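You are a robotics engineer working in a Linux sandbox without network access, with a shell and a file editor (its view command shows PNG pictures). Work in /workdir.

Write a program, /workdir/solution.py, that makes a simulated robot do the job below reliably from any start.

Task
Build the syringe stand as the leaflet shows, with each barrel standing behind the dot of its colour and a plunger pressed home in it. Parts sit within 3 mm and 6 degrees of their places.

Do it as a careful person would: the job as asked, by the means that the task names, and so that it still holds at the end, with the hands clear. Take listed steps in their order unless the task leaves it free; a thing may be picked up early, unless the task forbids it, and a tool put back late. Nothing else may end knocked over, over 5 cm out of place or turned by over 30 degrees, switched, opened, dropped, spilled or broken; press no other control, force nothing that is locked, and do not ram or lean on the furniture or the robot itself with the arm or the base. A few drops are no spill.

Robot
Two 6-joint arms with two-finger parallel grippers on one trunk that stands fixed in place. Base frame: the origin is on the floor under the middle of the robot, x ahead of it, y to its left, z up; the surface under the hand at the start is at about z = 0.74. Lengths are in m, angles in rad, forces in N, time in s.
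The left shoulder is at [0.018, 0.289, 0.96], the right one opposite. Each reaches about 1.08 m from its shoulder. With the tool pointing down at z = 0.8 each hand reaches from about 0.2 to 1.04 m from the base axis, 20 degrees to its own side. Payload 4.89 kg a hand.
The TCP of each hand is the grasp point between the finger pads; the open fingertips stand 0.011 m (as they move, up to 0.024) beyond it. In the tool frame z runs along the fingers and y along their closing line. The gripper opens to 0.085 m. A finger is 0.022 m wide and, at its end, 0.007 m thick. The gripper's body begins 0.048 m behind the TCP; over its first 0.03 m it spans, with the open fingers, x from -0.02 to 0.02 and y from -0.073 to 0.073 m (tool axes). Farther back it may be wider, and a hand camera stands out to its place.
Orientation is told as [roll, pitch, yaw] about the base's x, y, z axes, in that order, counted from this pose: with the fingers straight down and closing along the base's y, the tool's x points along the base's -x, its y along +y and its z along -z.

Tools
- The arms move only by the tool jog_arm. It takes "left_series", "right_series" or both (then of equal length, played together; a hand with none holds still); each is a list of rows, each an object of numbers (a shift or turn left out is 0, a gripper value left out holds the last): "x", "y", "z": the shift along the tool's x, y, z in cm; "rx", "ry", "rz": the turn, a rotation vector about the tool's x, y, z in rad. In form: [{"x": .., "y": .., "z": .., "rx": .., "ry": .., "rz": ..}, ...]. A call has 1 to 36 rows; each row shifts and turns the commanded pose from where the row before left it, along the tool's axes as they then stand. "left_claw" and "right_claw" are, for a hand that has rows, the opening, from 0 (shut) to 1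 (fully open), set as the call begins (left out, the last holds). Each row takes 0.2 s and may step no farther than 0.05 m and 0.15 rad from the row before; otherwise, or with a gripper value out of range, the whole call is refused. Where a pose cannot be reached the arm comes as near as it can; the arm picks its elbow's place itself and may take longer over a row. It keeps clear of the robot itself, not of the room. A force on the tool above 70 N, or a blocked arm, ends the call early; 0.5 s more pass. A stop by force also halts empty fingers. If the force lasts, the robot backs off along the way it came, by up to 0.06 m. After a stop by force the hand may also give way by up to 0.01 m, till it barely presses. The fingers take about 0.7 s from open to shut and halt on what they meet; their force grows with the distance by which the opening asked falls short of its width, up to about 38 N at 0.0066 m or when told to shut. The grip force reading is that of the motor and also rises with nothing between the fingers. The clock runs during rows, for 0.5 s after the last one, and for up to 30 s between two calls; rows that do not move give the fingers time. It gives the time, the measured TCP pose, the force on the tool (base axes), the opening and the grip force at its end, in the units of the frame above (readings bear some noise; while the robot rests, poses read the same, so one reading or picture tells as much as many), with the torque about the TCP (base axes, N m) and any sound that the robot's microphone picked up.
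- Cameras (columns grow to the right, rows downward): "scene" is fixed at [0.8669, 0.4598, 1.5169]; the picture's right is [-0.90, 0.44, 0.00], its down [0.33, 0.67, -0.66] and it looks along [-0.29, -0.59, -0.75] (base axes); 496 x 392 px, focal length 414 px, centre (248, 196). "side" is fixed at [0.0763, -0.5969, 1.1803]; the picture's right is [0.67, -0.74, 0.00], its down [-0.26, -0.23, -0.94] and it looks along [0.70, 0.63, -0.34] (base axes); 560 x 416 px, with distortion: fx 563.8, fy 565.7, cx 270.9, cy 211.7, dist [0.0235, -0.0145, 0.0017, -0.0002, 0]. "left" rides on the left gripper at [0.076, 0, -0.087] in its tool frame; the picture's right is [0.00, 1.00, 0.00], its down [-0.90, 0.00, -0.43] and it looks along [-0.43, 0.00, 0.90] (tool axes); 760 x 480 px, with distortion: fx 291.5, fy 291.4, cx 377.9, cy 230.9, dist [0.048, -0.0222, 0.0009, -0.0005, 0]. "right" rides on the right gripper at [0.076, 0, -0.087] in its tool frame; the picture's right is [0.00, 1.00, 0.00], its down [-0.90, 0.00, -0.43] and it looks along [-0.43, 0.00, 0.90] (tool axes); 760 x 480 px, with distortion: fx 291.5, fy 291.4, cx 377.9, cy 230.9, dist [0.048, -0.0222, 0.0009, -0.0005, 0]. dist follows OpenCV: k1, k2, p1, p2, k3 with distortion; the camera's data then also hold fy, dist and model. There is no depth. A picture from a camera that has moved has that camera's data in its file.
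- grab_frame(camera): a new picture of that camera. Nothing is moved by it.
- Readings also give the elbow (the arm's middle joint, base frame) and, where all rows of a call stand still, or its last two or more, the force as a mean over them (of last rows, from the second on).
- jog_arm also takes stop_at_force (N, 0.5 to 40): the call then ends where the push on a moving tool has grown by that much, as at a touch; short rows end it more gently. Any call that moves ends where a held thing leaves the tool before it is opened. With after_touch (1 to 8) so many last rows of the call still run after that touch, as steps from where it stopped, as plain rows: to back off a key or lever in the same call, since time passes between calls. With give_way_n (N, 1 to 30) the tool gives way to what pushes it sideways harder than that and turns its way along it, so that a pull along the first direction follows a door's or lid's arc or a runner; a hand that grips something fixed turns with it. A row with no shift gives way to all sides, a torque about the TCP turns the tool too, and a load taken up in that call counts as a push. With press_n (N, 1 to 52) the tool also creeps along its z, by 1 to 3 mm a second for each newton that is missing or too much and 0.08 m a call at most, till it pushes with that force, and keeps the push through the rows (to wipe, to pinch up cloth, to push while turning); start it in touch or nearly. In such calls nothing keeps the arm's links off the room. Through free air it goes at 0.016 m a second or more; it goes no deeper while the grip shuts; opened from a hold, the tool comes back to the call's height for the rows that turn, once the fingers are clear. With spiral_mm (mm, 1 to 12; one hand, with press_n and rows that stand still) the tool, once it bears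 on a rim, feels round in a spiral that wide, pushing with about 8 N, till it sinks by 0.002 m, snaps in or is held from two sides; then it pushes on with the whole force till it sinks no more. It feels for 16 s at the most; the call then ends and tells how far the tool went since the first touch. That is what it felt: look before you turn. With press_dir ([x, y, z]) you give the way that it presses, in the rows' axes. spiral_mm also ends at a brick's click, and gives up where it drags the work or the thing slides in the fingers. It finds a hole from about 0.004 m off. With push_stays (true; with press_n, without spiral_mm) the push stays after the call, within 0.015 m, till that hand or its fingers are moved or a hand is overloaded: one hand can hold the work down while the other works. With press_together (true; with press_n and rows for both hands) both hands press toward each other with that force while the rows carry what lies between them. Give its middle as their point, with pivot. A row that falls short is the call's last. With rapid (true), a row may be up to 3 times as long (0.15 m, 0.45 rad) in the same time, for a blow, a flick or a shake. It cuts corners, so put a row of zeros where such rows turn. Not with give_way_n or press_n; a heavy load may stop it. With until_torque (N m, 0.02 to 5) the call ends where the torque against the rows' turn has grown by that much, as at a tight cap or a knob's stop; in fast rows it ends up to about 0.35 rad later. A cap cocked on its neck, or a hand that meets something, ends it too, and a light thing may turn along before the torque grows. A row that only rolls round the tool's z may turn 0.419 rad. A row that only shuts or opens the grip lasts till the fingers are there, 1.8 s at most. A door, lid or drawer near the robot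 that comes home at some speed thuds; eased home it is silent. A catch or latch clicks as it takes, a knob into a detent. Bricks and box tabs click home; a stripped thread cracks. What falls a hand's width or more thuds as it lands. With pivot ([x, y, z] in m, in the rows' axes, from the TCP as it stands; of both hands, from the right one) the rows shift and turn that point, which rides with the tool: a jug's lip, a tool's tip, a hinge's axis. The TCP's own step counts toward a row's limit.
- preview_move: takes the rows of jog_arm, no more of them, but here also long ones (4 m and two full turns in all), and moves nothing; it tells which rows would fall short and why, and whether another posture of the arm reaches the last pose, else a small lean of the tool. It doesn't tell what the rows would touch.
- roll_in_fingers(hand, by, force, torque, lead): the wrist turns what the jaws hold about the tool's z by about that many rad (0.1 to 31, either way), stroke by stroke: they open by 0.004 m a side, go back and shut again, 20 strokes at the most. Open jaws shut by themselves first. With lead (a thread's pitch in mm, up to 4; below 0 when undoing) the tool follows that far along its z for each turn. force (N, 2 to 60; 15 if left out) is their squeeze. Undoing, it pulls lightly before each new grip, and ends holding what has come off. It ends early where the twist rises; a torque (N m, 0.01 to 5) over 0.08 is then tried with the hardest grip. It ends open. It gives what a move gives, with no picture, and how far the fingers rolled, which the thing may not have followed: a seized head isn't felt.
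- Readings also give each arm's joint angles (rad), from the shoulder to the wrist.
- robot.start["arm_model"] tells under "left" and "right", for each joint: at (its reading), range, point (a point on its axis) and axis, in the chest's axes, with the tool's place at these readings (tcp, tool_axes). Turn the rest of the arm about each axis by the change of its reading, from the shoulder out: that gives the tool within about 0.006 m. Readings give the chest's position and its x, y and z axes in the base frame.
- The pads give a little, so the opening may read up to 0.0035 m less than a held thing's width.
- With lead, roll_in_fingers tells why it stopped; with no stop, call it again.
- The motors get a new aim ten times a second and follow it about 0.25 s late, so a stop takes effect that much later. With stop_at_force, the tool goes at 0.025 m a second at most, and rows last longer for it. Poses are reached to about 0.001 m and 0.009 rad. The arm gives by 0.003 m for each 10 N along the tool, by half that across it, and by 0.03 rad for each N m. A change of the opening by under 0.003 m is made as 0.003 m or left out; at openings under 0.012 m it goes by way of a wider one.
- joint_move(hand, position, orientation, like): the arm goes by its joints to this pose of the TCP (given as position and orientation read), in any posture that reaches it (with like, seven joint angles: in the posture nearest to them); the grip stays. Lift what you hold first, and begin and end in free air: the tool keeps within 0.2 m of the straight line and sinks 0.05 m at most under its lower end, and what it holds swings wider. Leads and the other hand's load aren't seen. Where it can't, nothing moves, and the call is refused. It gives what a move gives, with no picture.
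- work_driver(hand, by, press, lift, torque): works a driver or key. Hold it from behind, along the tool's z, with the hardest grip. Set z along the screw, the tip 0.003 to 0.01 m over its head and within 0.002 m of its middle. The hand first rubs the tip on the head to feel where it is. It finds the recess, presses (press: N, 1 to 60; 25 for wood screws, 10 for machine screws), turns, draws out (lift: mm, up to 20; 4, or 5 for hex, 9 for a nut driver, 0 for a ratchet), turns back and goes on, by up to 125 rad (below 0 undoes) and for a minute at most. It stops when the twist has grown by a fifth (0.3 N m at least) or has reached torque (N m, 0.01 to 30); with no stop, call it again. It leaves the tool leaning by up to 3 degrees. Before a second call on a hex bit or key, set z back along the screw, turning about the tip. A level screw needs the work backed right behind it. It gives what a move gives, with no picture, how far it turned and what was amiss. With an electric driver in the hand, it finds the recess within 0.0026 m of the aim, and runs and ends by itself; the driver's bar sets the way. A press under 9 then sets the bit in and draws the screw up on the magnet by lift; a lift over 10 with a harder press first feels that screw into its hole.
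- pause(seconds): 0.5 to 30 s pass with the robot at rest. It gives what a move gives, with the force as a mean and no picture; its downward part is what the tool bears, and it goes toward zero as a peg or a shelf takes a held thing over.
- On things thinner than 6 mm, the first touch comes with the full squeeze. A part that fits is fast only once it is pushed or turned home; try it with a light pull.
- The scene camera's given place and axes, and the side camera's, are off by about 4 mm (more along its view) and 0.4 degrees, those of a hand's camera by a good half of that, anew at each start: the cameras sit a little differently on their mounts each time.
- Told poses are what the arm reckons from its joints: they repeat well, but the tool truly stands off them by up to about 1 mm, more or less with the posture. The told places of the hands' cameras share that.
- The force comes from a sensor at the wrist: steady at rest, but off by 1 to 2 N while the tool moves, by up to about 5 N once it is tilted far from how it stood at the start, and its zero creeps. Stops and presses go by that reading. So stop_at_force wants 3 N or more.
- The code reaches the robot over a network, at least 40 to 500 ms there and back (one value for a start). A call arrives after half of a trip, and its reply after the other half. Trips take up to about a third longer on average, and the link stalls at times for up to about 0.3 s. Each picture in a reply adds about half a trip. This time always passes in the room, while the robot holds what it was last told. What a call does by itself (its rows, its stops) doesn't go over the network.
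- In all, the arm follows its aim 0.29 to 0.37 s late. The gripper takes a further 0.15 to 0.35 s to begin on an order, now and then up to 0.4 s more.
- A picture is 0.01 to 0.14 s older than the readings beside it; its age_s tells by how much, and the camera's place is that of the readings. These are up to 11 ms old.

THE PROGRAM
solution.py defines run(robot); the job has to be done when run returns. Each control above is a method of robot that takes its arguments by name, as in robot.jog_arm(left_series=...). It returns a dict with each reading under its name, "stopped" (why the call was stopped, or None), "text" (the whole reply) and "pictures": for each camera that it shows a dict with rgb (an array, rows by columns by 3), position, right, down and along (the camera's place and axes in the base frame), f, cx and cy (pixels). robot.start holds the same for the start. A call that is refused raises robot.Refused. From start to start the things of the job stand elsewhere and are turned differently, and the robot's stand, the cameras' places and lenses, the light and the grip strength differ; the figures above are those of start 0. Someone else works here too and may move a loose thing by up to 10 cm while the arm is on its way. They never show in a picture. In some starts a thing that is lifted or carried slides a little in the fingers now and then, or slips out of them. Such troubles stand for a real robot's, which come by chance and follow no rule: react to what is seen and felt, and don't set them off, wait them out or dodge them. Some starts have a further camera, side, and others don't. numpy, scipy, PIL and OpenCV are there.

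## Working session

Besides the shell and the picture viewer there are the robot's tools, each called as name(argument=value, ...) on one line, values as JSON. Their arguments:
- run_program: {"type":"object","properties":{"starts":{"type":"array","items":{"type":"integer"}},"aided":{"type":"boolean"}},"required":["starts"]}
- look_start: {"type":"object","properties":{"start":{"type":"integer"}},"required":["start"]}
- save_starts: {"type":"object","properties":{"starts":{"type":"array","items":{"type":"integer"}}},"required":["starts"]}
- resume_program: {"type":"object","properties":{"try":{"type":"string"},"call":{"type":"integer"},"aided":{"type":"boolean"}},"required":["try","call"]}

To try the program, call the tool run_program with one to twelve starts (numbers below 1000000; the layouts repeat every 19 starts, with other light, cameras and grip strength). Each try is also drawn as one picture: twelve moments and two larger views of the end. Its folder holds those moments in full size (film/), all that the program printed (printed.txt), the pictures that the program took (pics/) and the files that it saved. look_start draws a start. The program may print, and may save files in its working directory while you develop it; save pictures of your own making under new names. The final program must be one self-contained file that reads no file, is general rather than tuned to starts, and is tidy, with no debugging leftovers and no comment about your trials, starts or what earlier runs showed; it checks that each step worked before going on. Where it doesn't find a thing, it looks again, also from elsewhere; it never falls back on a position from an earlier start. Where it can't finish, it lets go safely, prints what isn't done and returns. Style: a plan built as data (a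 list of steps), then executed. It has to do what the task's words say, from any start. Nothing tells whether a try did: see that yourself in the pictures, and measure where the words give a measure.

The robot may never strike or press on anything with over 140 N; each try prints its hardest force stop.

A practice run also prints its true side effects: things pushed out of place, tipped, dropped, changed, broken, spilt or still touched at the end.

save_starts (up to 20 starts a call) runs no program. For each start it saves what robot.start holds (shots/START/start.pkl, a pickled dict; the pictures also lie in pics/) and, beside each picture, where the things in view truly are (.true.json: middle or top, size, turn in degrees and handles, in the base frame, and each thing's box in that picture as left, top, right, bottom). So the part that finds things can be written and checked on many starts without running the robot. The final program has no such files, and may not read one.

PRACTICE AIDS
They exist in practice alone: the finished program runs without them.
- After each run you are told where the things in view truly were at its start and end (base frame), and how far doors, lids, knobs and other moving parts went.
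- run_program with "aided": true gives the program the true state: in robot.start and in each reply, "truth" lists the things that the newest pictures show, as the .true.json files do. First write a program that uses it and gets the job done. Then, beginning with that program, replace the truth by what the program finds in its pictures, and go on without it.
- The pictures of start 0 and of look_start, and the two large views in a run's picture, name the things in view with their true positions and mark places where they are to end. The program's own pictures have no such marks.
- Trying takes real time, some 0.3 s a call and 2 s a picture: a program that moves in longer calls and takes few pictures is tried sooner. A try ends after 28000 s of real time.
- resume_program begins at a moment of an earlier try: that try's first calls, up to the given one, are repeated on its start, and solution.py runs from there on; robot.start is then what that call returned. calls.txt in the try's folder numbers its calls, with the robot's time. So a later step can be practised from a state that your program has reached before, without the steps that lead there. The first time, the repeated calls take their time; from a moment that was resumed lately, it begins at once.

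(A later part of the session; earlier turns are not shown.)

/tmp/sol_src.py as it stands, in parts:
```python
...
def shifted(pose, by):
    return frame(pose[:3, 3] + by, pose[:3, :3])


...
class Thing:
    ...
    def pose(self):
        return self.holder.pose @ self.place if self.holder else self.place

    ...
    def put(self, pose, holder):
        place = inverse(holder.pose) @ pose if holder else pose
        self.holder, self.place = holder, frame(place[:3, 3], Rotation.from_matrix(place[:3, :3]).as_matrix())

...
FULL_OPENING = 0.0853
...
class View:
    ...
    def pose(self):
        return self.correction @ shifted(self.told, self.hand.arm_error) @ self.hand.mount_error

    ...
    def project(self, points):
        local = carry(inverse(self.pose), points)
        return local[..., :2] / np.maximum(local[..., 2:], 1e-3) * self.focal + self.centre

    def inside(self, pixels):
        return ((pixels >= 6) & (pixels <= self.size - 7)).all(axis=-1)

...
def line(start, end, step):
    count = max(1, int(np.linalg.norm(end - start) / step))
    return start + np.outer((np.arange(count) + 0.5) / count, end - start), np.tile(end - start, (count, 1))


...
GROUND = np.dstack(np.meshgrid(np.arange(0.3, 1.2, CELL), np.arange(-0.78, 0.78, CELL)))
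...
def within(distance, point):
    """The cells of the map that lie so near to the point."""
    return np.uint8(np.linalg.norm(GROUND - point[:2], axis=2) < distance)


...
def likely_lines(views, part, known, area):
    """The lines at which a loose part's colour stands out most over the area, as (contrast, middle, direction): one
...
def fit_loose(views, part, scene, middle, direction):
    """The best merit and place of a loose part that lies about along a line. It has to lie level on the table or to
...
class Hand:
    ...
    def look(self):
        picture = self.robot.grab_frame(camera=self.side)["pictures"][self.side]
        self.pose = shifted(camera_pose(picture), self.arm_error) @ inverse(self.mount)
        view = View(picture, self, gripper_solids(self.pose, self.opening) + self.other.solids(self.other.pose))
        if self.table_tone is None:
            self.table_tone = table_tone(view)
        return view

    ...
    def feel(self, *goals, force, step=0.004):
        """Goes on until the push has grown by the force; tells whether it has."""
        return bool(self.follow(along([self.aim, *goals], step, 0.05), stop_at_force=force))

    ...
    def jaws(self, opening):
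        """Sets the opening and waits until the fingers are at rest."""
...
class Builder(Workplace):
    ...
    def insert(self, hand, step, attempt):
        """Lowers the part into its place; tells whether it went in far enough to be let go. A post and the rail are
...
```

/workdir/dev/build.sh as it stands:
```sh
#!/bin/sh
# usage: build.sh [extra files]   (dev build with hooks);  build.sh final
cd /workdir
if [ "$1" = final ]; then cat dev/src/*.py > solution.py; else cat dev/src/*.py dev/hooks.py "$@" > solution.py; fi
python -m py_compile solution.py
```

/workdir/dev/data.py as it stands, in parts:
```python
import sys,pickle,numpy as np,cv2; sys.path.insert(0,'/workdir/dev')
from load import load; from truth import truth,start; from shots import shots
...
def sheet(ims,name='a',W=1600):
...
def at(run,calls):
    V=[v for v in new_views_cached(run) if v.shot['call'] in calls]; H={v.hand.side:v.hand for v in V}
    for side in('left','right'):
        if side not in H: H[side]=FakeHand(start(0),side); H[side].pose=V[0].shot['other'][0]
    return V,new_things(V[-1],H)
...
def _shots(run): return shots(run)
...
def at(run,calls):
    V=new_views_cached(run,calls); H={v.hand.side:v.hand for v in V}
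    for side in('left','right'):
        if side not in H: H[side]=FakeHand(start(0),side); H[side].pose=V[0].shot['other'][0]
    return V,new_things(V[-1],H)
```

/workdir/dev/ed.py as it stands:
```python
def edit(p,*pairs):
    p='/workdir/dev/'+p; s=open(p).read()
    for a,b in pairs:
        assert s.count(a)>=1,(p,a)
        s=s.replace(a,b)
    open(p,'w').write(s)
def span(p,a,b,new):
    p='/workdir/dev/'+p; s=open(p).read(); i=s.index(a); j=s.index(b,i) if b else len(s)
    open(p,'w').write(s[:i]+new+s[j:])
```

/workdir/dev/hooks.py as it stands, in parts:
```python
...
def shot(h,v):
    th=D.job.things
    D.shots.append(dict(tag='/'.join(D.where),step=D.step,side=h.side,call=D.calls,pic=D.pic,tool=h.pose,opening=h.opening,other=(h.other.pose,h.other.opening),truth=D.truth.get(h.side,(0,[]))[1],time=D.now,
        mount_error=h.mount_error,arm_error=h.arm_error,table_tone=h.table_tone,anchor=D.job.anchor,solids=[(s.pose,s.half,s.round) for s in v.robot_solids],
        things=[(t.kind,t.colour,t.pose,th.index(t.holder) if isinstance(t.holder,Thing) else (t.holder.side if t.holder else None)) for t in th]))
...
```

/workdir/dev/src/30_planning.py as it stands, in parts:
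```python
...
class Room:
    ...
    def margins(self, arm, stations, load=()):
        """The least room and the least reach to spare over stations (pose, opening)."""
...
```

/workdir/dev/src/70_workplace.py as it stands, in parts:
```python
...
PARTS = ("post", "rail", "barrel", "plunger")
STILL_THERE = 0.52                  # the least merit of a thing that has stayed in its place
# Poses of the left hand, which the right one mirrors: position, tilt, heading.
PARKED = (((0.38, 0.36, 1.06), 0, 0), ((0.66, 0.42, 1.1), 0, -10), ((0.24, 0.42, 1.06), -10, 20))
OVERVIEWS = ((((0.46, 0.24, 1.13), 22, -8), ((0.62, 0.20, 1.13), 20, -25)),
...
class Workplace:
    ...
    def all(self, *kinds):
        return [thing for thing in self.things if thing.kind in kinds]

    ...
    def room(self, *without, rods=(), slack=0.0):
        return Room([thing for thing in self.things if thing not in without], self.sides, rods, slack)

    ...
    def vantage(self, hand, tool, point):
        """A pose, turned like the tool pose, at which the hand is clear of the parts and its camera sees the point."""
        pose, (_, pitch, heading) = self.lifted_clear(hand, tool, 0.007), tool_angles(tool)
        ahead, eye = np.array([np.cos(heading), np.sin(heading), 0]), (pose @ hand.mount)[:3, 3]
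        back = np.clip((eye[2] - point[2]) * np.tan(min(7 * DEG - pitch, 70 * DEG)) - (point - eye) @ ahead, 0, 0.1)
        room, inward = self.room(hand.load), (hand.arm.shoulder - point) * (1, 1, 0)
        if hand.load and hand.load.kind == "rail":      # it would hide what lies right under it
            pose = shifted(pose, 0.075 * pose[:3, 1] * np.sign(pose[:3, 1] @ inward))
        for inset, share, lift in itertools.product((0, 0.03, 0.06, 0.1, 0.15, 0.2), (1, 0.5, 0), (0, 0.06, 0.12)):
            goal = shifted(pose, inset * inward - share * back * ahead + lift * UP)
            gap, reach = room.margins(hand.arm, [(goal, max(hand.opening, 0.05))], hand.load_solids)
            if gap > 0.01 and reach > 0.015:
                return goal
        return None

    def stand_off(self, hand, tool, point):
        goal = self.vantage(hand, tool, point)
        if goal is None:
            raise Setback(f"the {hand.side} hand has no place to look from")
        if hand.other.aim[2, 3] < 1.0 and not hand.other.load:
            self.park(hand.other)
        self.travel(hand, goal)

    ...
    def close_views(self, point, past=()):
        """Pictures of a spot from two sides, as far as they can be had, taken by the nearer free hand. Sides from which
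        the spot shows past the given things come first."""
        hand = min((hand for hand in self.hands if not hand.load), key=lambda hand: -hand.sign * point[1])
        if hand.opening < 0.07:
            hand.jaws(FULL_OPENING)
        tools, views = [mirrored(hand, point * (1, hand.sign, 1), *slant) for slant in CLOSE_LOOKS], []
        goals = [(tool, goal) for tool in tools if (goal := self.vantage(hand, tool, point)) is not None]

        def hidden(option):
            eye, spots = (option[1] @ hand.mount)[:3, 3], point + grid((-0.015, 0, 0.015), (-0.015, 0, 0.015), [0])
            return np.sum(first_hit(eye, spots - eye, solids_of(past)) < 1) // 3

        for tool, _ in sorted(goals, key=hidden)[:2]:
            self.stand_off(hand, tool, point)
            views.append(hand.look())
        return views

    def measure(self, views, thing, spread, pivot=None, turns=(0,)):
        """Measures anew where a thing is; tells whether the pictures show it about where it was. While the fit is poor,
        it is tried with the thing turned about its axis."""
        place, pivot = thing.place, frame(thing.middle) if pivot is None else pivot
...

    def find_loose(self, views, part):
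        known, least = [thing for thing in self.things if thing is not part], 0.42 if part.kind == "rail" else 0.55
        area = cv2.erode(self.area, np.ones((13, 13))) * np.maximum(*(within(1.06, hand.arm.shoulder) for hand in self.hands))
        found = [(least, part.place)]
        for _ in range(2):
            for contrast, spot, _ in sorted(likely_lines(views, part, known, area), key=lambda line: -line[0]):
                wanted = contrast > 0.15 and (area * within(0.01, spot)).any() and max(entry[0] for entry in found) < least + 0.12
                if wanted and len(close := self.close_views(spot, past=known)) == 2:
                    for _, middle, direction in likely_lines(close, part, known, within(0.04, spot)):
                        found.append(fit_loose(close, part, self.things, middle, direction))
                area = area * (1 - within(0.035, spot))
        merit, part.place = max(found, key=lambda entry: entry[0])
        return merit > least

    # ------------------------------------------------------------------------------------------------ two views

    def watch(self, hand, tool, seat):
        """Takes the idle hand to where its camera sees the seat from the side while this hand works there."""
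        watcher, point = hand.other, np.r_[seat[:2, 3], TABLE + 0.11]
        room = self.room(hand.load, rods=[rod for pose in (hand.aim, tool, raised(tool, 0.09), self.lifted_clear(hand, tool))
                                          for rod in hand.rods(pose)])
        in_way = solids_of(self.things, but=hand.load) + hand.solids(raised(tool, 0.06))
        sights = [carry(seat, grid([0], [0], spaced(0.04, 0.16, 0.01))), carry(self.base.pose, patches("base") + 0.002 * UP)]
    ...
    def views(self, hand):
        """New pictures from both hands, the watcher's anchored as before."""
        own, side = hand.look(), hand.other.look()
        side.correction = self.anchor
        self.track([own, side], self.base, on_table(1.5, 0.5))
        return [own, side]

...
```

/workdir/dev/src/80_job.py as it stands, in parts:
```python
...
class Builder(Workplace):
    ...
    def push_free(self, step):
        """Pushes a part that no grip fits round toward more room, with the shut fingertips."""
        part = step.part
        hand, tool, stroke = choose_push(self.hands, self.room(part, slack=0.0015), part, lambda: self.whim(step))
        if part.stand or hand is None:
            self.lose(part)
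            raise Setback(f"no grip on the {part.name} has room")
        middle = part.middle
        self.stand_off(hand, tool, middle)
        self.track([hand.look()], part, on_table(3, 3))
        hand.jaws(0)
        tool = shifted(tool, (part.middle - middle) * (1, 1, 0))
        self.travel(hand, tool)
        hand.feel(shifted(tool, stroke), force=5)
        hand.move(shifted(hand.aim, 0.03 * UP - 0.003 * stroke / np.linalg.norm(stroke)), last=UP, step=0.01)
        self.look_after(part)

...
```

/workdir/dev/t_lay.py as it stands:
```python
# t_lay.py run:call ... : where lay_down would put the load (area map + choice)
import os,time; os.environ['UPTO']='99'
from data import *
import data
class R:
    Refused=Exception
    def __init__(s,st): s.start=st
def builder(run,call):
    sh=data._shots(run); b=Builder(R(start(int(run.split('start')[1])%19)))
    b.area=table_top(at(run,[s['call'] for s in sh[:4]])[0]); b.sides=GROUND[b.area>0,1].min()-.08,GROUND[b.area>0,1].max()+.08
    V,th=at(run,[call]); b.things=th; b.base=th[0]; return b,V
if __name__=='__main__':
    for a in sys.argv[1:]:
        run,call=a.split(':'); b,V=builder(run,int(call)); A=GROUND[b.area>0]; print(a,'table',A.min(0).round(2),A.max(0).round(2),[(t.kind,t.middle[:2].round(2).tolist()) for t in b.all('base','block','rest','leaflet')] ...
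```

```bash
cd /workdir; for r in 027_start18 027_start17 027_start7; do echo $r; grep -E "    push|sought|!!!!|DROP" runs/$r/log.txt | grep -v LOST | cut -c1-135 | head -24; done; echo; grep -n "block" runs/027_start18/log.txt | grep "err" | awk '{print $2,$3,$5,$(NF-5),$(NF-4),$(NF-3),$(NF-2),$(NF)}' | head -0; sed -n '/DROP hover post/,/== build in the rail/p' runs/027_start18/log.txt | grep -v "lines\|loose" | cut -c1-150 | head -60
```

```text
027_start18
 200.0  72   DROP hover post [0.67  0.057 0.937]
 205.6  75 !!!! travel the post has slipped out fits [0.41 0.45 0.48]
 244.2  90   sought post err  -1.6   1.0   0.2 rel  -0.5   0.1   0.7 lean 89.9/90 [0.648 0.105 0.749] [0.4  0.45 0.57 0.79 0.83 0.9 ]
 244.2  90     push [0.648 0.105 0.749] left 0.683 0.101 0.767 r0 t0 h-7 [-0.023  0.003  0.   ]
 272.4  98 !!!! travel there is no free way for the left hand fits [0.9  0.92 0.92]
 310.1 113   sought post err  -1.8   1.1   0.1 rel  -0.7   0.4   0.7 lean 90.0/90 [0.638 0.101 0.749] [0.44 0.46 0.69 0.74 0.73 0.89]
 417.0 153   DROP hover rail [ 0.734 -0.054  0.915]
 422.3 156 !!!! travel the rail has slipped out fits [0.25 0.16 0.3 ]
 455.6 170   sought rail err  -0.2   0.2   0.1 rel   0.6  -1.0   0.0 dyaw 0.2 lean 0.0/0 [ 0.736 -0.054  0.823] [0.82 0.94 0.8  0.92 0.
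 495.5 185   DROP hover blue barrel [0.629 0.067 0.964]
 501.1 188 !!!! travel the blue barrel has slipped out fits [0.9  0.9  0.91]
 538.9 203   sought blue barrel err  -1.6   0.2   0.4 rel  -0.6  -0.5   1.3 dyaw -0.7 lean 89.3/89 [0.703 0.121 0.749] [0.43 0.48 0.82 
 538.9 203     push [0.703 0.121 0.749] left 0.782 0.143 0.768 r20 t0 h45 [-0.094 -0.026  0.   ]
 594.8 219   sought blue barrel err  -0.9   0.4   0.7 rel   2.2  -3.3   1.7 dyaw -0.1 lean 89.4/89 [0.624 0.084 0.75 ] [0.26 0.21 0.66 
 664.8 242   sought blue barrel err  -1.6   1.4   1.3 dyaw 0.0 lean 89.6/89 [0.736 0.419 0.75 ] [0.1  0.11 0.25 0.05 0.05 0.19]
1191.0 451 !!!! fetch the plunger has slipped out fits [0.94 0.94 0.91]
1228.1 467   sought plunger err  -1.8   1.8   0.1 rel  -1.0   2.3   0.8 lean 0.9/0 [0.714 0.179 0.794] [0.82 0.92 0.88 0.95 0.83 0.93]
1264.9 481   DROP hover plunger [0.648 0.03  0.956]
1270.4 484 !!!! travel the plunger has slipped out fits [0.54 0.59 0.47]
1318.7 503   sought plunger err  -1.9   0.8   0.8 rel  -0.8   1.2   1.3 lean 89.7/89 [0.582 0.02  0.749] [0.73 0.66 0.71 0.57 0.57 0.73
1318.7 503     push [0.582 0.02  0.749] right 0.582 -0.053 0.768 r20 t-0 h49 [0.019 0.096 0.   ]
1395.7 524   sought plunger err  -1.3   0.3   0.1 rel  -0.3   0.2   0.6 lean 89.9/89 [0.585 0.109 0.748] [0.56 0.57 0.92 0.36 0.36 0.57
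027_start17
 133.3  41   DROP lift post [ 0.666 -0.35   0.824]
 280.8 102   DROP hover rail [ 0.735 -0.127  0.908]
 286.3 105 !!!! travel the rail has slipped out fits [0.89 0.82 0.9 ]
 324.1 120   sought rail err  -0.3  -0.4  -0.9 rel   0.2  -1.3   0.0 dyaw -0.3 lean 0.0/0 [ 0.735 -0.127  0.822] [0.9  0.83 0.9  0.97 0
 351.6 130   DROP carry blue barrel [0.72  0.093 0.958]
 359.1 133 !!!! travel the blue barrel has slipped out fits [0.95 0.96 0.9 ]
 395.8 147   sought blue barrel err  -0.7   0.2  -0.0 rel  -0.4  -1.4   0.5 dyaw 0.4 lean 86.6/86 [0.74  0.041 0.783] [0.54 0.53 0.5  0
 474.2 171   sought blue barrel err  -0.5   1.0   0.3 dyaw 0.4 lean 89.4/89 [0.585 0.306 0.749] [0.2  0.23 0.46 0.18 0.19 0.22]
 474.2 171     push [0.585 0.306 0.749] left 0.521 0.344 0.767 r0 t0 h-30 [ 0.084 -0.05   0.   ]
 528.6 187   sought blue barrel err  -1.1   0.6   0.4 dyaw 0.8 lean 89.6/89 [0.663 0.26  0.749] [0.44 0.51 0.81 0.56 0.55 0.67]
 598.7 210   sought blue barrel err  -1.0   0.9   0.4 dyaw 0.2 lean 89.5/89 [0.66  0.361 0.749] [0.41 0.4  0.53 0.26 0.26 0.46]
1027.9 373   DROP carry plunger [ 0.609 -0.206  0.958]
1034.0 376 !!!! travel the plunger has slipped out fits [0.94 0.91 0.96]
1095.8 399   sought plunger err  -0.5   0.7  -0.7 rel   0.5   0.3  -0.7 lean 89.5/89 [ 0.665 -0.146  0.747] [0.75 0.75 0.72 0.64 0.61 0
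1095.8 399     push [ 0.665 -0.146  0.747] left 0.683 -0.080 0.769 r0 t20 h-28 [-0.046 -0.087  0.   ]
1176.0 421   sought plunger err  -0.6   1.0  -0.1 rel   0.3   0.6  -0.1 lean 89.5/89 [ 0.64  -0.229  0.748] [0.63 0.67 0.73 0.79 0.79 0
1250.6 444   sought plunger err  -0.9   1.4   0.6 lean 89.6/89 [ 0.739 -0.539  0.749] [0.47 0.44 0.6  0.26 0.25 0.28]
027_start7
 175.0  66   DROP lift post [0.634 0.261 0.818]
 231.2  94   DROP lift rail [0.58  0.047 0.781]
 236.3  97 !!!! fetch the rail has slipped out fits [0.73 0.78 0.83]
 275.8 113   sought rail err   1.2   0.6  -1.2 rel   0.5  -1.0  -0.6 dyaw 0.2 lean 0.7/0 [0.588 0.054 0.756] [0.03 0.04 0.22 0.39 0.38 
 510.2 207   DROP carry green barrel [ 0.706 -0.074  0.962]
 515.8 210 !!!! travel the green barrel has slipped out fits [0.94 0.97 0.84]
 549.1 225   sought green barrel err   1.6   0.8  -0.3 rel   0.9  -0.6   0.4 dyaw -0.1 lean 89.3/89 [ 0.718 -0.089  0.749] [0.62 0.62 0
 549.1 225     push [ 0.718 -0.089  0.749] right 0.741 -0.129 0.767 r0 t0 h39 [-0.014  0.018  0.   ]
 597.1 241   sought green barrel err   1.5   1.3  -0.1 rel   0.8  -0.2   0.6 dyaw 0.9 lean 89.6/89 [ 0.708 -0.086  0.749] [0.56 0.59 0.
 668.2 265   sought green barrel err   1.5   1.1  -0.3 dyaw 0.1 lean 88.9/89 [ 0.629 -0.436  0.749] [0.23 0.25 0.26 0.27 0.32 0.44]
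1073.8 437   DROP hover plunger [0.745 0.103 0.957]
1078.9 440 !!!! travel the plunger has slipped out fits [0.32 0.34 0.59]
1471.4 575 !!!! build_in the plunger cannot be found fits [0.33 0.33 0.27]
1821.5 701 !!!! build_in the plunger cannot be found fits [0.4  0.41 0.52]
2018.6 774   sought plunger err   1.3   1.1  -0.7 rel   0.4  -0.3  -0.6 lean 89.3/89 [0.811 0.03  0.747] [0.66 0.68 0.27 0.71 0.69 0.41
2018.6 774     push [0.811 0.03  0.747]
2018.6 774 !!!! push_free no grip on the plunger has room fits [0.71 0.69 0.41]
2319.1 872   sought plunger err 157.7 -158.2  -0.7 rel 156.7 -159.7  -0.8 lean 89.9/89 [ 0.968 -0.129  0.747] [0.21 0.23 0.9  0.31 0.28
2319.1 872     push [ 0.968 -0.129  0.747] right 0.909 -0.176 0.767 r30 t0 h-5 [0.025 0.012 0.   ]
2419.7 899 !!!! build_in the plunger cannot be found fits [0.51 0.52 0.2 ]
2805.2 1035 !!!! build_in the plunger cannot be found fits [0.03 0.03 0.14]
3161.4 1161 !!!! build_in the plunger cannot be found fits [0.31 0.32 0.19]
3527.9 1291 !!!! build_in the plunger cannot be found fits [0.03 0.03 0.11]
3802.3 1389   sought plunger err 177.3 -151.9  -0.4 rel 176.6 -153.3  -0.3 lean 89.8/89 [ 0.987 -0.123  0.748] [0.24 0.26 0.5  0.27 0.2

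 200.0  72   DROP hover post [0.67  0.057 0.937]
 201.9  73       *  thud [-0.5, -0.5, 0.5] [0.6641, 0.0592, 0.9489]
 205.6  75 !!!! travel the post has slipped out fits [0.41 0.45 0.48]
 205.6  75   recover
 215.5  77   take_stock
 229.3  85     track lrlr base q 0.97 c 0.97 err  -1.1   0.9  -0.5 dyaw -0.1  
 229.3  85     track lrlr block q 0.91 c 0.93 err   0.3   0.7  -0.6 dyaw -0.0  
 229.3  85     track lrlr block q 0.92 c 0.70 err  -2.0   0.1  -1.1 dyaw -0.1  
 229.3  85     track lrlr leaflet q 0.66 c 0.82   
 244.2  90   sought post err  -1.6   1.0   0.2 rel  -0.5   0.1   0.7 lean 89.9/90 [0.648 0.105 0.749] [0.4  0.45 0.57 0.79 0.83 0.9 ]
 244.2  90 == build in the post 0.112
 244.2  90   push_free
 244.2  90     push [0.648 0.105 0.749] left 0.683 0.101 0.767 r0 t0 h-7 [-0.023  0.003  0.   ]
 252.8  92     track l post q 0.92 c 0.92 err  -1.5   1.3   0.3 rel  -0.4   0.4   0.8 lean 89.9/90  
 272.4  98 !!!! travel there is no free way for the left hand fits [0.9  0.92 0.92]
 272.4  98   recover
 283.5 101   take_stock
 297.4 109     track lrlr base q 0.96 c 0.97 err  -1.1   0.7  -0.6 dyaw -0.1  
 297.4 109     track lrlr block q 0.87 c 0.93 err   0.5   0.5  -0.6 dyaw -0.1  
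 297.4 109     track lrlr block q 0.90 c 0.70 err  -2.0  -0.0  -1.4 dyaw -0.1  
 297.4 109     track lrlr leaflet q 0.61 c 0.84   
 310.1 113   sought post err  -1.8   1.1   0.1 rel  -0.7   0.4   0.7 lean 90.0/90 [0.638 0.101 0.749] [0.44 0.46 0.69 0.74 0.73 0.89]
 310.1 113 == build in the post 0.112
 310.1 113   fetch left 0.644 0.087 0.768 r0 t-30 h-68 ahead 21.5
 320.8 116     track l post q 0.88 c 0.93 err  -2.2   1.6  -0.1 rel  -1.1   0.9   0.5 lean 90.0/90  
 329.2 119     track l post q 0.88 c 0.94 err  -1.7   1.2  -0.2 rel  -0.6   0.5   0.4 lean 90.0/90  
 334.8 121   fetched op 0.0175
 336.7 122   bring
 347.8 124     watch 0.689 -0.091 1.046 r0 t40 h90
 347.8 126     track r base q 0.99 c 0.93 err  -1.3   1.2   0.3 dyaw -0.1  
 347.8 126     track l base q 0.98 c 0.95 err  -0.8   1.1  -0.5 dyaw -0.1  
 347.8 126     load 15 q [0.84 0.6  0.83 0.6  0.84 0.6  0.83 0.6 ] moved 0.7 0.2 err  -0.2   0.5  -0.4 rel   0.6  -0.5   0.1 lean 0.2/180 op 0.0175 mi
 347.8 126   line_up
 357.6 130     track lr base q 0.90 c 0.68 err  -0.8   0.7  -0.3 dyaw -0.1  
 357.6 130     load 15 q [0.82 0.58 0.83 0.58 0.82 0.58 0.57 0.58] moved 0.1 0.1 err  -0.6   0.5  -0.3 rel   0.2  -0.3  -0.0 lean 0.0/180 op 0.0175 mi
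 360.9 131       * 7 (left hand): F  [0.5, -0.4, -0.1] [0.6741, 0.0543, 0.8179]
 365.4 134     track lr base q 0.82 c 0.53 err  -0.8   0.9  -0.3 dyaw -0.1  
 365.4 134     load 15 q [0.86 0.53 0.86 0.53 0.86 0.53 0.65 0.51] moved 0.1 0.2 err  -0.4   0.1  -0.2 rel   0.4  -0.7   0.2 lean 0.6/180 op 0.0175 mi
 365.4 134   insert True 0.672 0.054 0.812 r0 t60 h-21 height 0.4
 365.4 134   let_go
 371.8 138     track lr base q 0.90 c 0.70 err  -0.7   0.6  -0.5 dyaw -0.1  
 371.8 138     track lr post q 0.94 c 0.84 err  -0.3  -0.1  -0.5 rel   0.4  -0.8  -0.0 lean 0.4/180  
 371.8 138 == build in the rail 0.0
```

```bash
cd /workdir && sed -n '/DROP hover plunger/,$p' runs/027_start7/log.txt | grep -v "track" | grep -B14 -m1 "err 157" | cut -c1-150; sed -n '/DROP hover plunger/,$p' runs/027_start7/log.txt | grep "lines.*\[ *0.8[01]" -A3 | head -16 | cut -c1-150; cd dev; cat > /tmp/x.py <<'EOF'
import os,sys; os.environ['UPTO']='99'; sys.path.insert(0,'/workdir/dev')
from t_lay import *
run='027_start7'; sh=data._shots(run); ims=[]
for lo,hi,P in ((860,872,(.968,-.129,.748)),(500,535,(.81,.029,.748))):
    calls=[s['call'] for s in sh if lo<s['call']<=hi]; V,th=at(run,calls)
    for v in V:
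        px=v.project(np.array(P))
        if not v.inside(px) or np.linalg.norm(v.eye-P)>.36: continue
        o=np.clip(px.astype(int)-(110,90),0,v.size-(220,180)); im=np.uint8(v.rgb.clip(0,255))[o[1]:o[1]+180,o[0]:o[0]+220].copy(); cv2.putText(im,str(v.shot['call']),(2,12),0,.45,(255,255,0)); ims.append(im)
sheet(ims[:14],W=1540)
EOF
python /tmp/x.py
```

```text
2256.6 852     lines 0.20 [ 1.055 -0.118  0.748] [0.95 0.3  0.  ] 0.42 [0.712 0.347 0.773] [-0.08  0.94 -0.33]
2270.6 857     lines 0.01 [0.736 0.342 0.748] [-0.05  1.    0.  ] 0.20 [0.711 0.337 0.812] [ 0.21 -0.41 -0.89]
2270.6 857     loose 0.03
2270.6 857     loose 0.24
2285.7 862     lines 0.26 [ 1.057 -0.119  0.748] [-0.96 -0.26  0.  ] 0.01 [ 1.088 -0.088  0.692] [ 0.74 -0.32  0.59]
2285.7 862     loose 0.52
2285.7 862     loose 0.14
2285.7 862     lines 0.20 [ 0.985 -0.131  0.748] [-0.98 -0.18  0.  ] 0.43 [0.717 0.296 0.792] [ 0.06 -0.94  0.34]
2303.1 867     lines 0.03 [0.744 0.302 0.748] [-0.67  0.74  0.  ] 0.26 [0.748 0.272 0.792] [-0.65 -0.13  0.75]
2303.1 867     loose 0.28
2303.1 867     loose 0.23
2319.1 872     lines 0.21 [ 0.986 -0.133  0.748] [-0.99 -0.14  0.  ] 0.01 [ 0.986 -0.1    0.692] [ 0.74 -0.32  0.59]
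2319.1 872     loose 0.55
2319.1 872     loose 0.19
2319.1 872   sought plunger err 157.7 -158.2  -0.7 rel 156.7 -159.7  -0.8 lean 89.9/89 [ 0.968 -0.129  0.747] [0.21 0.23 0.9  0.31 0.28 0.73]
1253.2 503     lines 0.66 [0.812 0.041 0.748] [-0.28  0.96  0.  ] 0.60 [0.735 0.17  0.842] [ 0.34  0.86 -0.39]
1261.9 507     lines 0.61 [0.815 0.032 0.748] [-0.28  0.96  0.  ] 0.64 [0.813 0.034 0.753] [ 0.3  -0.93 -0.22]
1261.9 507     loose 0.35
1261.9 507     loose 0.31
1273.2 511     lines 0.00 [0.734 0.209 0.748] [0.39 0.92 0.  ] 0.24 [0.752 0.135 0.851] [ 0.39 -0.48 -0.79]
--
1296.1 519     lines 0.76 [0.814 0.033 0.748] [-0.27  0.96  0.  ] 0.80 [0.813 0.034 0.752] [-0.27  0.94  0.2 ]
1296.1 519     loose 0.54
1296.1 519     loose 0.53
1296.1 519   sought plunger LOST [0.745 0.103 0.83 ] [0.66 0.67 0.26 0.69 0.69 0.34]
--
1642.8 637     lines 0.63 [0.812 0.041 0.748] [ 0.28 -0.96  0.  ] 0.64 [0.81  0.042 0.757] [ 0.3  -0.95 -0.1 ]
1651.3 641     lines 0.61 [0.815 0.033 0.748] [ 0.28 -0.96  0.  ] 0.65 [0.813 0.034 0.754] [-0.31  0.92  0.23]
1651.3 641     loose 0.31
1651.3 641     loose 0.29
1651.3 641     lines 0.38 [0.821 0.008 0.748] [-0.23  0.97  0.  ] 0.59 [0.706 0.254 0.804] [-0.84  0.46 -0.27]
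```

View /workdir/view/a.png

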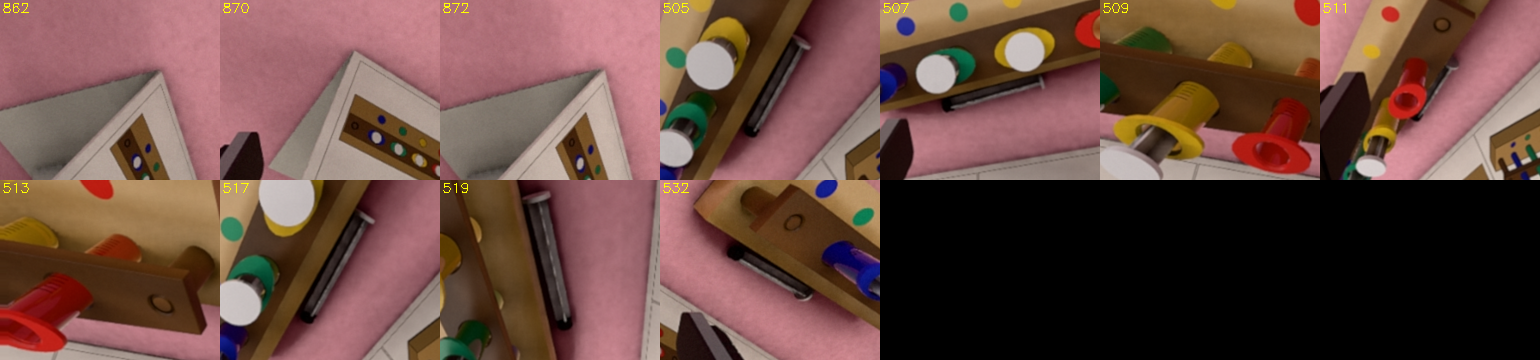

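```bash
cd /workdir/dev && python - <<'EOF'
from ed import *
span('src/70_workplace.py','    def find_loose','    # ------------------------------------------------------------------------------------------------ two views',
'''    def open_table(self):
        """The cells of the map that the hands reach, but for the table's rim and the leaflet's foot plate."""
        area = cv2.erode(self.area, np.ones((13, 13))) * np.maximum(*(within(1.06, hand.arm.shoulder) for hand in self.hands))
        for leaflet in self.all("leaflet"):
            local = (GROUND - leaflet.pose[:2, 3]) @ leaflet.pose[:2, :2]
            area[(np.abs(local[..., 0]) < 0.235) & (local[..., 1] > 0)] = 0
        return area

    def find_loose(self, views, part):
        known, area = [thing for thing in self.things if thing is not part], self.open_table()
        found = [(LYING_THERE, part.place)]
        for _ in range(2):
            for contrast, spot, _ in sorted(likely_lines(views, part, known, area), key=lambda line: -line[0]):
                wanted = contrast > 0.15 and (area * within(0.01, spot)).any() and max(entry[0] for entry in found) < 0.62
                if wanted and len(close := self.close_views(spot, past=known)) == 2:
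                    for _, middle, direction in likely_lines(close, part, known, within(0.04, spot)):
                        found.append(fit_loose(close, part, self.things, middle, direction))
                area = area * (1 - within(0.035, spot))
        merit, part.place = max(found, key=lambda entry: entry[0])
        return merit > LYING_THERE

''')
edit('src/70_workplace.py',
("STILL_THERE = 0.52                  # the least merit of a thing that has stayed in its place\n",
 "STILL_THERE = 0.52                  # the least merit of a thing that has stayed in its place\nLYING_THERE = 0.42                  # the same for a part that has fallen, which may lie in shade\n"),
("""        if hand.opening < 0.07:
            hand.jaws(FULL_OPENING)
        tools, views""","        tools, views"),
("""            self.stand_off(hand, tool, point)
            views.append(hand.look())
        return views

    def measure(""","""            self.stand_off(hand, tool, point)
            if hand.opening < 0.07:
                hand.jaws(FULL_OPENING)
            views.append(hand.look())
        return views

    def measure("""),
("""            gap, reach = room.margins(hand.arm, [(goal, max(hand.opening, 0.05))], hand.load_solids)
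""","""            gap, reach = room.margins(hand.arm, [(goal, 0.05 if hand.load else FULL_OPENING)], hand.load_solids)
"""))
edit('src/80_job.py',
("""        hand.feel(shifted(tool, stroke), force=5)
""","""        hand.feel(shifted(tool, stroke), force=3)
        part.put(shifted(part.pose, hand.aim[:3, 3] - tool[:3, 3]), None)
"""))
EOF
cd .. && dev/build.sh && echo ok
```

```text
ok
```

run_program(starts=[21,20,31,35,26,28], aided=true)

```text
start 21: the program ran to its end; ended at 914 s after 375 calls; force stops 0; side effects: none; picture: runs/028_start21/film.png
truly, at the start (base frame, m): syringe stand base middle [0.826, 0.055, 0.758], turned -75.0 degrees; stand post middle [0.626, 0.28, 0.797], turned -79.0 degrees; stand post middle [0.72, -0.18, 0.797], turned -116.0 degrees; stand rail middle [0.626, 0.055, 0.757], turned -82.0 degrees; syringe barrel middle [0.757, -0.227, 0.805], turned -26.0 degrees; syringe barrel middle [0.723, 0.325, 0.805], turned -79.0 degrees; syringe barrel middle [0.824, -0.204, 0.805], turned -116.0 degrees; syringe barrel middle [0.684, 0.266, 0.805], turned 11.0 degrees; syringe plunger middle [0.802, -0.249, 0.794], turned -116.0 degrees; syringe plunger middle [0.733, 0.276, 0.794], turned -79.0 degrees; syringe plunger middle [0.78, -0.182, 0.794], turned -116.0 degrees; syringe plunger middle [0.674, 0.315, 0.794], turned -79.0 degrees; drying block middle [0.677, 0.29, 0.758], turned -79.0 degrees; drying block middle [0.767, -0.203, 0.758], turned -116.0 degrees; rail rest middle [0.626, 0.055, 0.746], turned -82.0 degrees
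truly, at the end (base frame, m): syringe stand base middle [0.827, 0.057, 0.758], turned -76.0 degrees; stand post middle [0.809, 0.168, 0.797], turned -106.0 degrees; stand post middle [0.864, -0.049, 0.797], turned -106.0 degrees; stand rail middle [0.836, 0.06, 0.823], turned -76.0 degrees; syringe barrel middle [0.819, 0.126, 0.805], turned -76.0 degrees; syringe barrel middle [0.83, 0.082, 0.805], turned -76.0 degrees; syringe barrel middle [0.842, 0.037, 0.805], turned -74.0 degrees; syringe barrel middle [0.853, -0.007, 0.805], turned -76.0 degrees; syringe plunger middle [0.853, -0.007, 0.83], turned -88.0 degrees; syringe plunger middle [0.819, 0.126, 0.83], turned -107.0 degrees; syringe plunger middle [0.842, 0.037, 0.83], turned -95.0 degrees; syringe plunger middle [0.83, 0.082, 0.83], turned -103.0 degrees; drying block middle [0.677, 0.29, 0.758], turned -79.0 degrees
The stand is built.
VERDICT True po0.7 po0.4 ra0.9 ba1.2/0 ba1.3/0 ba0.6/2 ba0.8/0 pl1.1 pl1.2 pl0.4 pl0.7

start 20: the program ran to its end; ended at 843 s after 356 calls; force stops 0; side effects: none; picture: runs/028_start20/film.png
truly, at the start (base frame, m): syringe stand base middle [0.819, 0.071, 0.758], turned -73.0 degrees; stand post middle [0.683, 0.337, 0.797], turned -96.0 degrees; stand post middle [0.737, -0.172, 0.797], turned -76.0 degrees; stand rail middle [0.622, 0.051, 0.757], turned -105.0 degrees; syringe barrel middle [0.795, -0.182, 0.805], turned 14.0 degrees; syringe barrel middle [0.789, 0.351, 0.805], turned -96.0 degrees; syringe barrel middle [0.831, -0.122, 0.805], turned -76.0 degrees; syringe barrel middle [0.734, 0.306, 0.805], turned -6.0 degrees; syringe plunger middle [0.844, -0.17, 0.794], turned -76.0 degrees; syringe plunger middle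 [0.784, 0.301, 0.794], turned -96.0 degrees; syringe plunger middle [0.783, -0.134, 0.794], turned -76.0 degrees; syringe plunger middle [0.739, 0.356, 0.794], turned -96.0 degrees; drying block middle [0.787, -0.159, 0.758], turned -76.0 degrees; drying block middle [0.735, 0.331, 0.758], turned -96.0 degrees; rail rest middle [0.622, 0.051, 0.746], turned -105.0 degrees
truly, at the end (base frame, m): syringe stand base middle [0.819, 0.071, 0.758], turned -73.0 degrees; stand post middle [0.795, 0.181, 0.797], turned -103.0 degrees; stand post middle [0.861, -0.033, 0.797], turned -88.0 degrees; stand rail middle [0.828, 0.074, 0.823], turned -73.0 degrees; syringe barrel middle [0.807, 0.14, 0.805], turned 104.0 degrees; syringe barrel middle [0.821, 0.096, 0.805], turned -73.0 degrees; syringe barrel middle [0.835, 0.052, 0.805], turned -71.0 degrees; syringe barrel middle [0.849, 0.008, 0.805], turned -69.0 degrees; syringe plunger middle [0.849, 0.008, 0.83], turned -73.0 degrees; syringe plunger middle [0.807, 0.14, 0.83], turned -98.0 degrees; syringe plunger middle [0.835, 0.052, 0.83], turned -61.0 degrees; syringe plunger middle [0.821, 0.096, 0.83], turned -96.0 degrees
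The stand is built.
VERDICT True po0.9 po0.4 ra0.6 ba1.5/-3 ba1.0/0 ba0.6/2 ba0.6/4 pl1.4 pl0.9 pl0.4 pl0.4

start 31: the program ran to its end; ended at 976 s after 352 calls; force stops 0; side effects: none; picture: runs/028_start31/film.png
truly, at the start (base frame, m): syringe stand base middle [0.921, 0.019, 0.758], turned -84.0 degrees; stand post middle [0.822, 0.278, 0.797], turned -97.0 degrees; stand post middle [0.819, -0.25, 0.797], turned -92.0 degrees; stand rail middle [0.767, -0.036, 0.757], turned -62.0 degrees; syringe barrel middle [0.872, -0.276, 0.805], turned -2.0 degrees; syringe barrel middle [0.928, 0.29, 0.805], turned -97.0 degrees; syringe barrel middle [0.923, -0.228, 0.805], turned -92.0 degrees; syringe barrel middle [0.872, 0.246, 0.805], turned -7.0 degrees; syringe plunger middle [0.922, -0.278, 0.794], turned -92.0 degrees; syringe plunger middle [0.922, 0.24, 0.794], turned -97.0 degrees; syringe plunger middle [0.874, -0.226, 0.794], turned -92.0 degrees; syringe plunger middle [0.879, 0.296, 0.794], turned -97.0 degrees; drying block middle [0.874, 0.271, 0.758], turned -97.0 degrees; drying block middle [0.871, -0.251, 0.758], turned -92.0 degrees; rail rest middle [0.767, -0.036, 0.746], turned -62.0 degrees
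truly, at the end (base frame, m): syringe stand base middle [0.921, 0.02, 0.758], turned -84.0 degrees; stand post middle [0.919, 0.132, 0.797], turned -99.0 degrees; stand post middle [0.944, -0.09, 0.797], turned -84.0 degrees; stand rail middle [0.931, 0.021, 0.823], turned -84.0 degrees; syringe barrel middle [0.923, 0.09, 0.805], turned -84.0 degrees; syringe barrel middle [0.929, 0.044, 0.805], turned -85.0 degrees; syringe barrel middle [0.934, -0.002, 0.805], turned -85.0 degrees; syringe barrel middle [0.939, -0.048, 0.805], turned -83.0 degrees; syringe plunger middle [0.939, -0.048, 0.83], turned -93.0 degrees; syringe plunger middle [0.923, 0.09, 0.83], turned -96.0 degrees; syringe plunger middle [0.934, -0.002, 0.83], turned -96.0 degrees; syringe plunger middle [0.929, 0.044, 0.83], turned -106.0 degrees
The stand is built.
VERDICT True po0.6 po1.4 ra0.1 ba0.9/0 ba0.7/-1 ba0.8/-1 ba1.1/1 pl0.8 pl0.5 pl0.7 pl1.0

start 35: the program ran to its end; ended at 880 s after 367 calls; force stops 0; side effects: none; picture: runs/028_start35/film.png
truly, at the start (base frame, m): syringe stand base middle [0.732, -0.03, 0.758], turned 105.0 degrees; stand post middle [0.629, 0.171, 0.797], turned -82.0 degrees; stand post middle [0.569, -0.28, 0.797], turned -98.0 degrees; stand rail middle [0.565, -0.041, 0.757], turned -102.0 degrees; syringe barrel middle [0.619, -0.312, 0.805], turned -8.0 degrees; syringe barrel middle [0.729, 0.21, 0.805], turned -82.0 degrees; syringe barrel middle [0.676, -0.27, 0.805], turned -98.0 degrees; syringe barrel middle [0.686, 0.154, 0.805], turned 8.0 degrees; syringe plunger middle [0.669, -0.319, 0.794], turned -98.0 degrees; syringe plunger middle [0.736, 0.16, 0.794], turned -82.0 degrees; syringe plunger middle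 [0.626, -0.263, 0.794], turned -98.0 degrees; syringe plunger middle [0.68, 0.203, 0.794], turned -82.0 degrees; drying block middle [0.681, 0.178, 0.758], turned -82.0 degrees; drying block middle [0.621, -0.287, 0.758], turned -98.0 degrees; rail rest middle [0.565, -0.041, 0.746], turned -102.0 degrees
truly, at the end (base frame, m): syringe stand base middle [0.732, -0.03, 0.758], turned 105.0 degrees; stand post middle [0.693, 0.075, 0.797], turned -75.0 degrees; stand post middle [0.752, -0.141, 0.797], turned -89.0 degrees; stand rail middle [0.723, -0.032, 0.823], turned -75.0 degrees; syringe barrel middle [0.741, -0.099, 0.805], turned -73.0 degrees; syringe barrel middle [0.728, -0.055, 0.805], turned -73.0 degrees; syringe barrel middle [0.716, -0.01, 0.805], turned -74.0 degrees; syringe barrel middle [0.704, 0.034, 0.805], turned -74.0 degrees; syringe plunger middle [0.741, -0.099, 0.83], turned -76.0 degrees; syringe plunger middle [0.704, 0.034, 0.83], turned -97.0 degrees; syringe plunger middle [0.728, -0.055, 0.83], turned -97.0 degrees; syringe plunger middle [0.716, -0.01, 0.83], turned -83.0 degrees; drying block middle [0.621, -0.287, 0.758], turned -98.0 degrees
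The stand is built.
VERDICT True po0.8 po0.7 ra0.9 ba1.0/2 ba0.6/2 ba0.7/1 ba0.7/1 pl0.9 pl0.4 pl0.6 pl0.5

start 26: the program ran to its end; ended at 894 s after 367 calls; force stops 0; side effects: none; picture: runs/028_start26/film.png
truly, at the start (base frame, m): syringe stand base middle [0.752, 0.032, 0.758], turned -75.0 degrees; stand post middle [0.633, 0.26, 0.797], turned -65.0 degrees; stand post middle [0.668, -0.187, 0.797], turned -112.0 degrees; stand rail middle [0.579, 0.046, 0.757], turned -120.0 degrees; syringe barrel middle [0.709, -0.23, 0.805], turned -22.0 degrees; syringe barrel middle [0.718, 0.326, 0.805], turned -65.0 degrees; syringe barrel middle [0.774, -0.202, 0.805], turned -112.0 degrees; syringe barrel middle [0.693, 0.259, 0.805], turned 25.0 degrees; syringe plunger middle [0.755, -0.248, 0.794], turned -112.0 degrees; syringe plunger middle [0.738, 0.28, 0.794], turned -65.0 degrees; syringe plunger middle [0.727, -0.184, 0.794], turned -112.0 degrees; syringe plunger middle [0.672, 0.305, 0.794], turned -65.0 degrees; drying block middle [0.681, 0.281, 0.758], turned -65.0 degrees; drying block middle [0.716, -0.206, 0.758], turned -112.0 degrees; rail rest middle [0.579, 0.046, 0.746], turned -120.0 degrees; syringe leaflet middle [0.976, 0.079, 0.873], turned -80.0 degrees
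truly, at the end (base frame, m): syringe stand base middle [0.752, 0.032, 0.758], turned -75.0 degrees; stand post middle [0.733, 0.143, 0.797], turned -75.0 degrees; stand post middle [0.789, -0.074, 0.797], turned -106.0 degrees; stand rail middle [0.761, 0.035, 0.823], turned -75.0 degrees; syringe barrel middle [0.744, 0.102, 0.805], turned -76.0 degrees; syringe barrel middle [0.755, 0.057, 0.805], turned -73.0 degrees; syringe barrel middle [0.767, 0.013, 0.805], turned -74.0 degrees; syringe barrel middle [0.778, -0.032, 0.805], turned -75.0 degrees; syringe plunger middle [0.778, -0.032, 0.83], turned -104.0 degrees; syringe plunger middle [0.744, 0.102, 0.83], turned -65.0 degrees; syringe plunger middle [0.767, 0.013, 0.83], turned -111.0 degrees; syringe plunger middle [0.755, 0.057, 0.83], turned -97.0 degrees; drying block middle [0.681, 0.282, 0.758], turned -65.0 degrees
The stand is built.
VERDICT True po0.5 po1.7 ra0.8 ba0.9/-1 ba0.9/2 ba1.0/1 ba1.6/0 pl0.8 pl0.8 pl0.9 pl1.5

start 28: the program ran to its end; ended at 1115 s after 422 calls; force stops 0; side effects: none; picture: runs/028_start28/film.png
truly, at the start (base frame, m): syringe stand base middle [0.89, -0.096, 0.758], turned 88.0 degrees; stand post middle [0.739, 0.142, 0.797], turned -78.0 degrees; stand post middle [0.731, -0.364, 0.797], turned -56.0 degrees; stand rail middle [0.742, -0.054, 0.757], turned -69.0 degrees; syringe barrel middle [0.79, -0.355, 0.805], turned 34.0 degrees; syringe barrel middle [0.835, 0.187, 0.805], turned -78.0 degrees; syringe barrel middle [0.804, -0.286, 0.805], turned -56.0 degrees; syringe barrel middle [0.796, 0.128, 0.805], turned 12.0 degrees; syringe plunger middle [0.831, -0.327, 0.794], turned -56.0 degrees; syringe plunger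 middle [0.845, 0.138, 0.794], turned -78.0 degrees; syringe plunger middle [0.762, -0.314, 0.794], turned -56.0 degrees; syringe plunger middle [0.786, 0.177, 0.794], turned -78.0 degrees; drying block middle [0.774, -0.336, 0.758], turned -56.0 degrees; drying block middle [0.789, 0.152, 0.758], turned -78.0 degrees
truly, at the end (base frame, m): syringe stand base middle [0.89, -0.096, 0.758], turned 88.0 degrees; stand post middle [0.883, 0.016, 0.797], turned -77.0 degrees; stand post middle [0.877, -0.208, 0.797], turned -46.0 degrees; stand rail middle [0.88, -0.096, 0.823], turned 89.0 degrees; syringe barrel middle [0.878, -0.165, 0.805], turned 88.0 degrees; syringe barrel middle [0.879, -0.119, 0.805], turned -91.0 degrees; syringe barrel middle [0.881, -0.073, 0.805], turned -92.0 degrees; syringe barrel middle [0.882, -0.027, 0.805], turned -91.0 degrees; syringe plunger middle [0.878, -0.165, 0.83], turned -55.0 degrees; syringe plunger middle [0.882, -0.027, 0.83], turned -77.0 degrees; syringe plunger middle [0.879, -0.119, 0.83], turned -70.0 degrees; syringe plunger middle [0.881, -0.073, 0.83], turned -70.0 degrees
The stand is built.
VERDICT True po1.0 po1.0 ra0.3 ba0.8/0 ba0.7/1 ba0.6/0 ba0.7/1 pl0.6 pl0.5 pl0.5 pl0.6
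```

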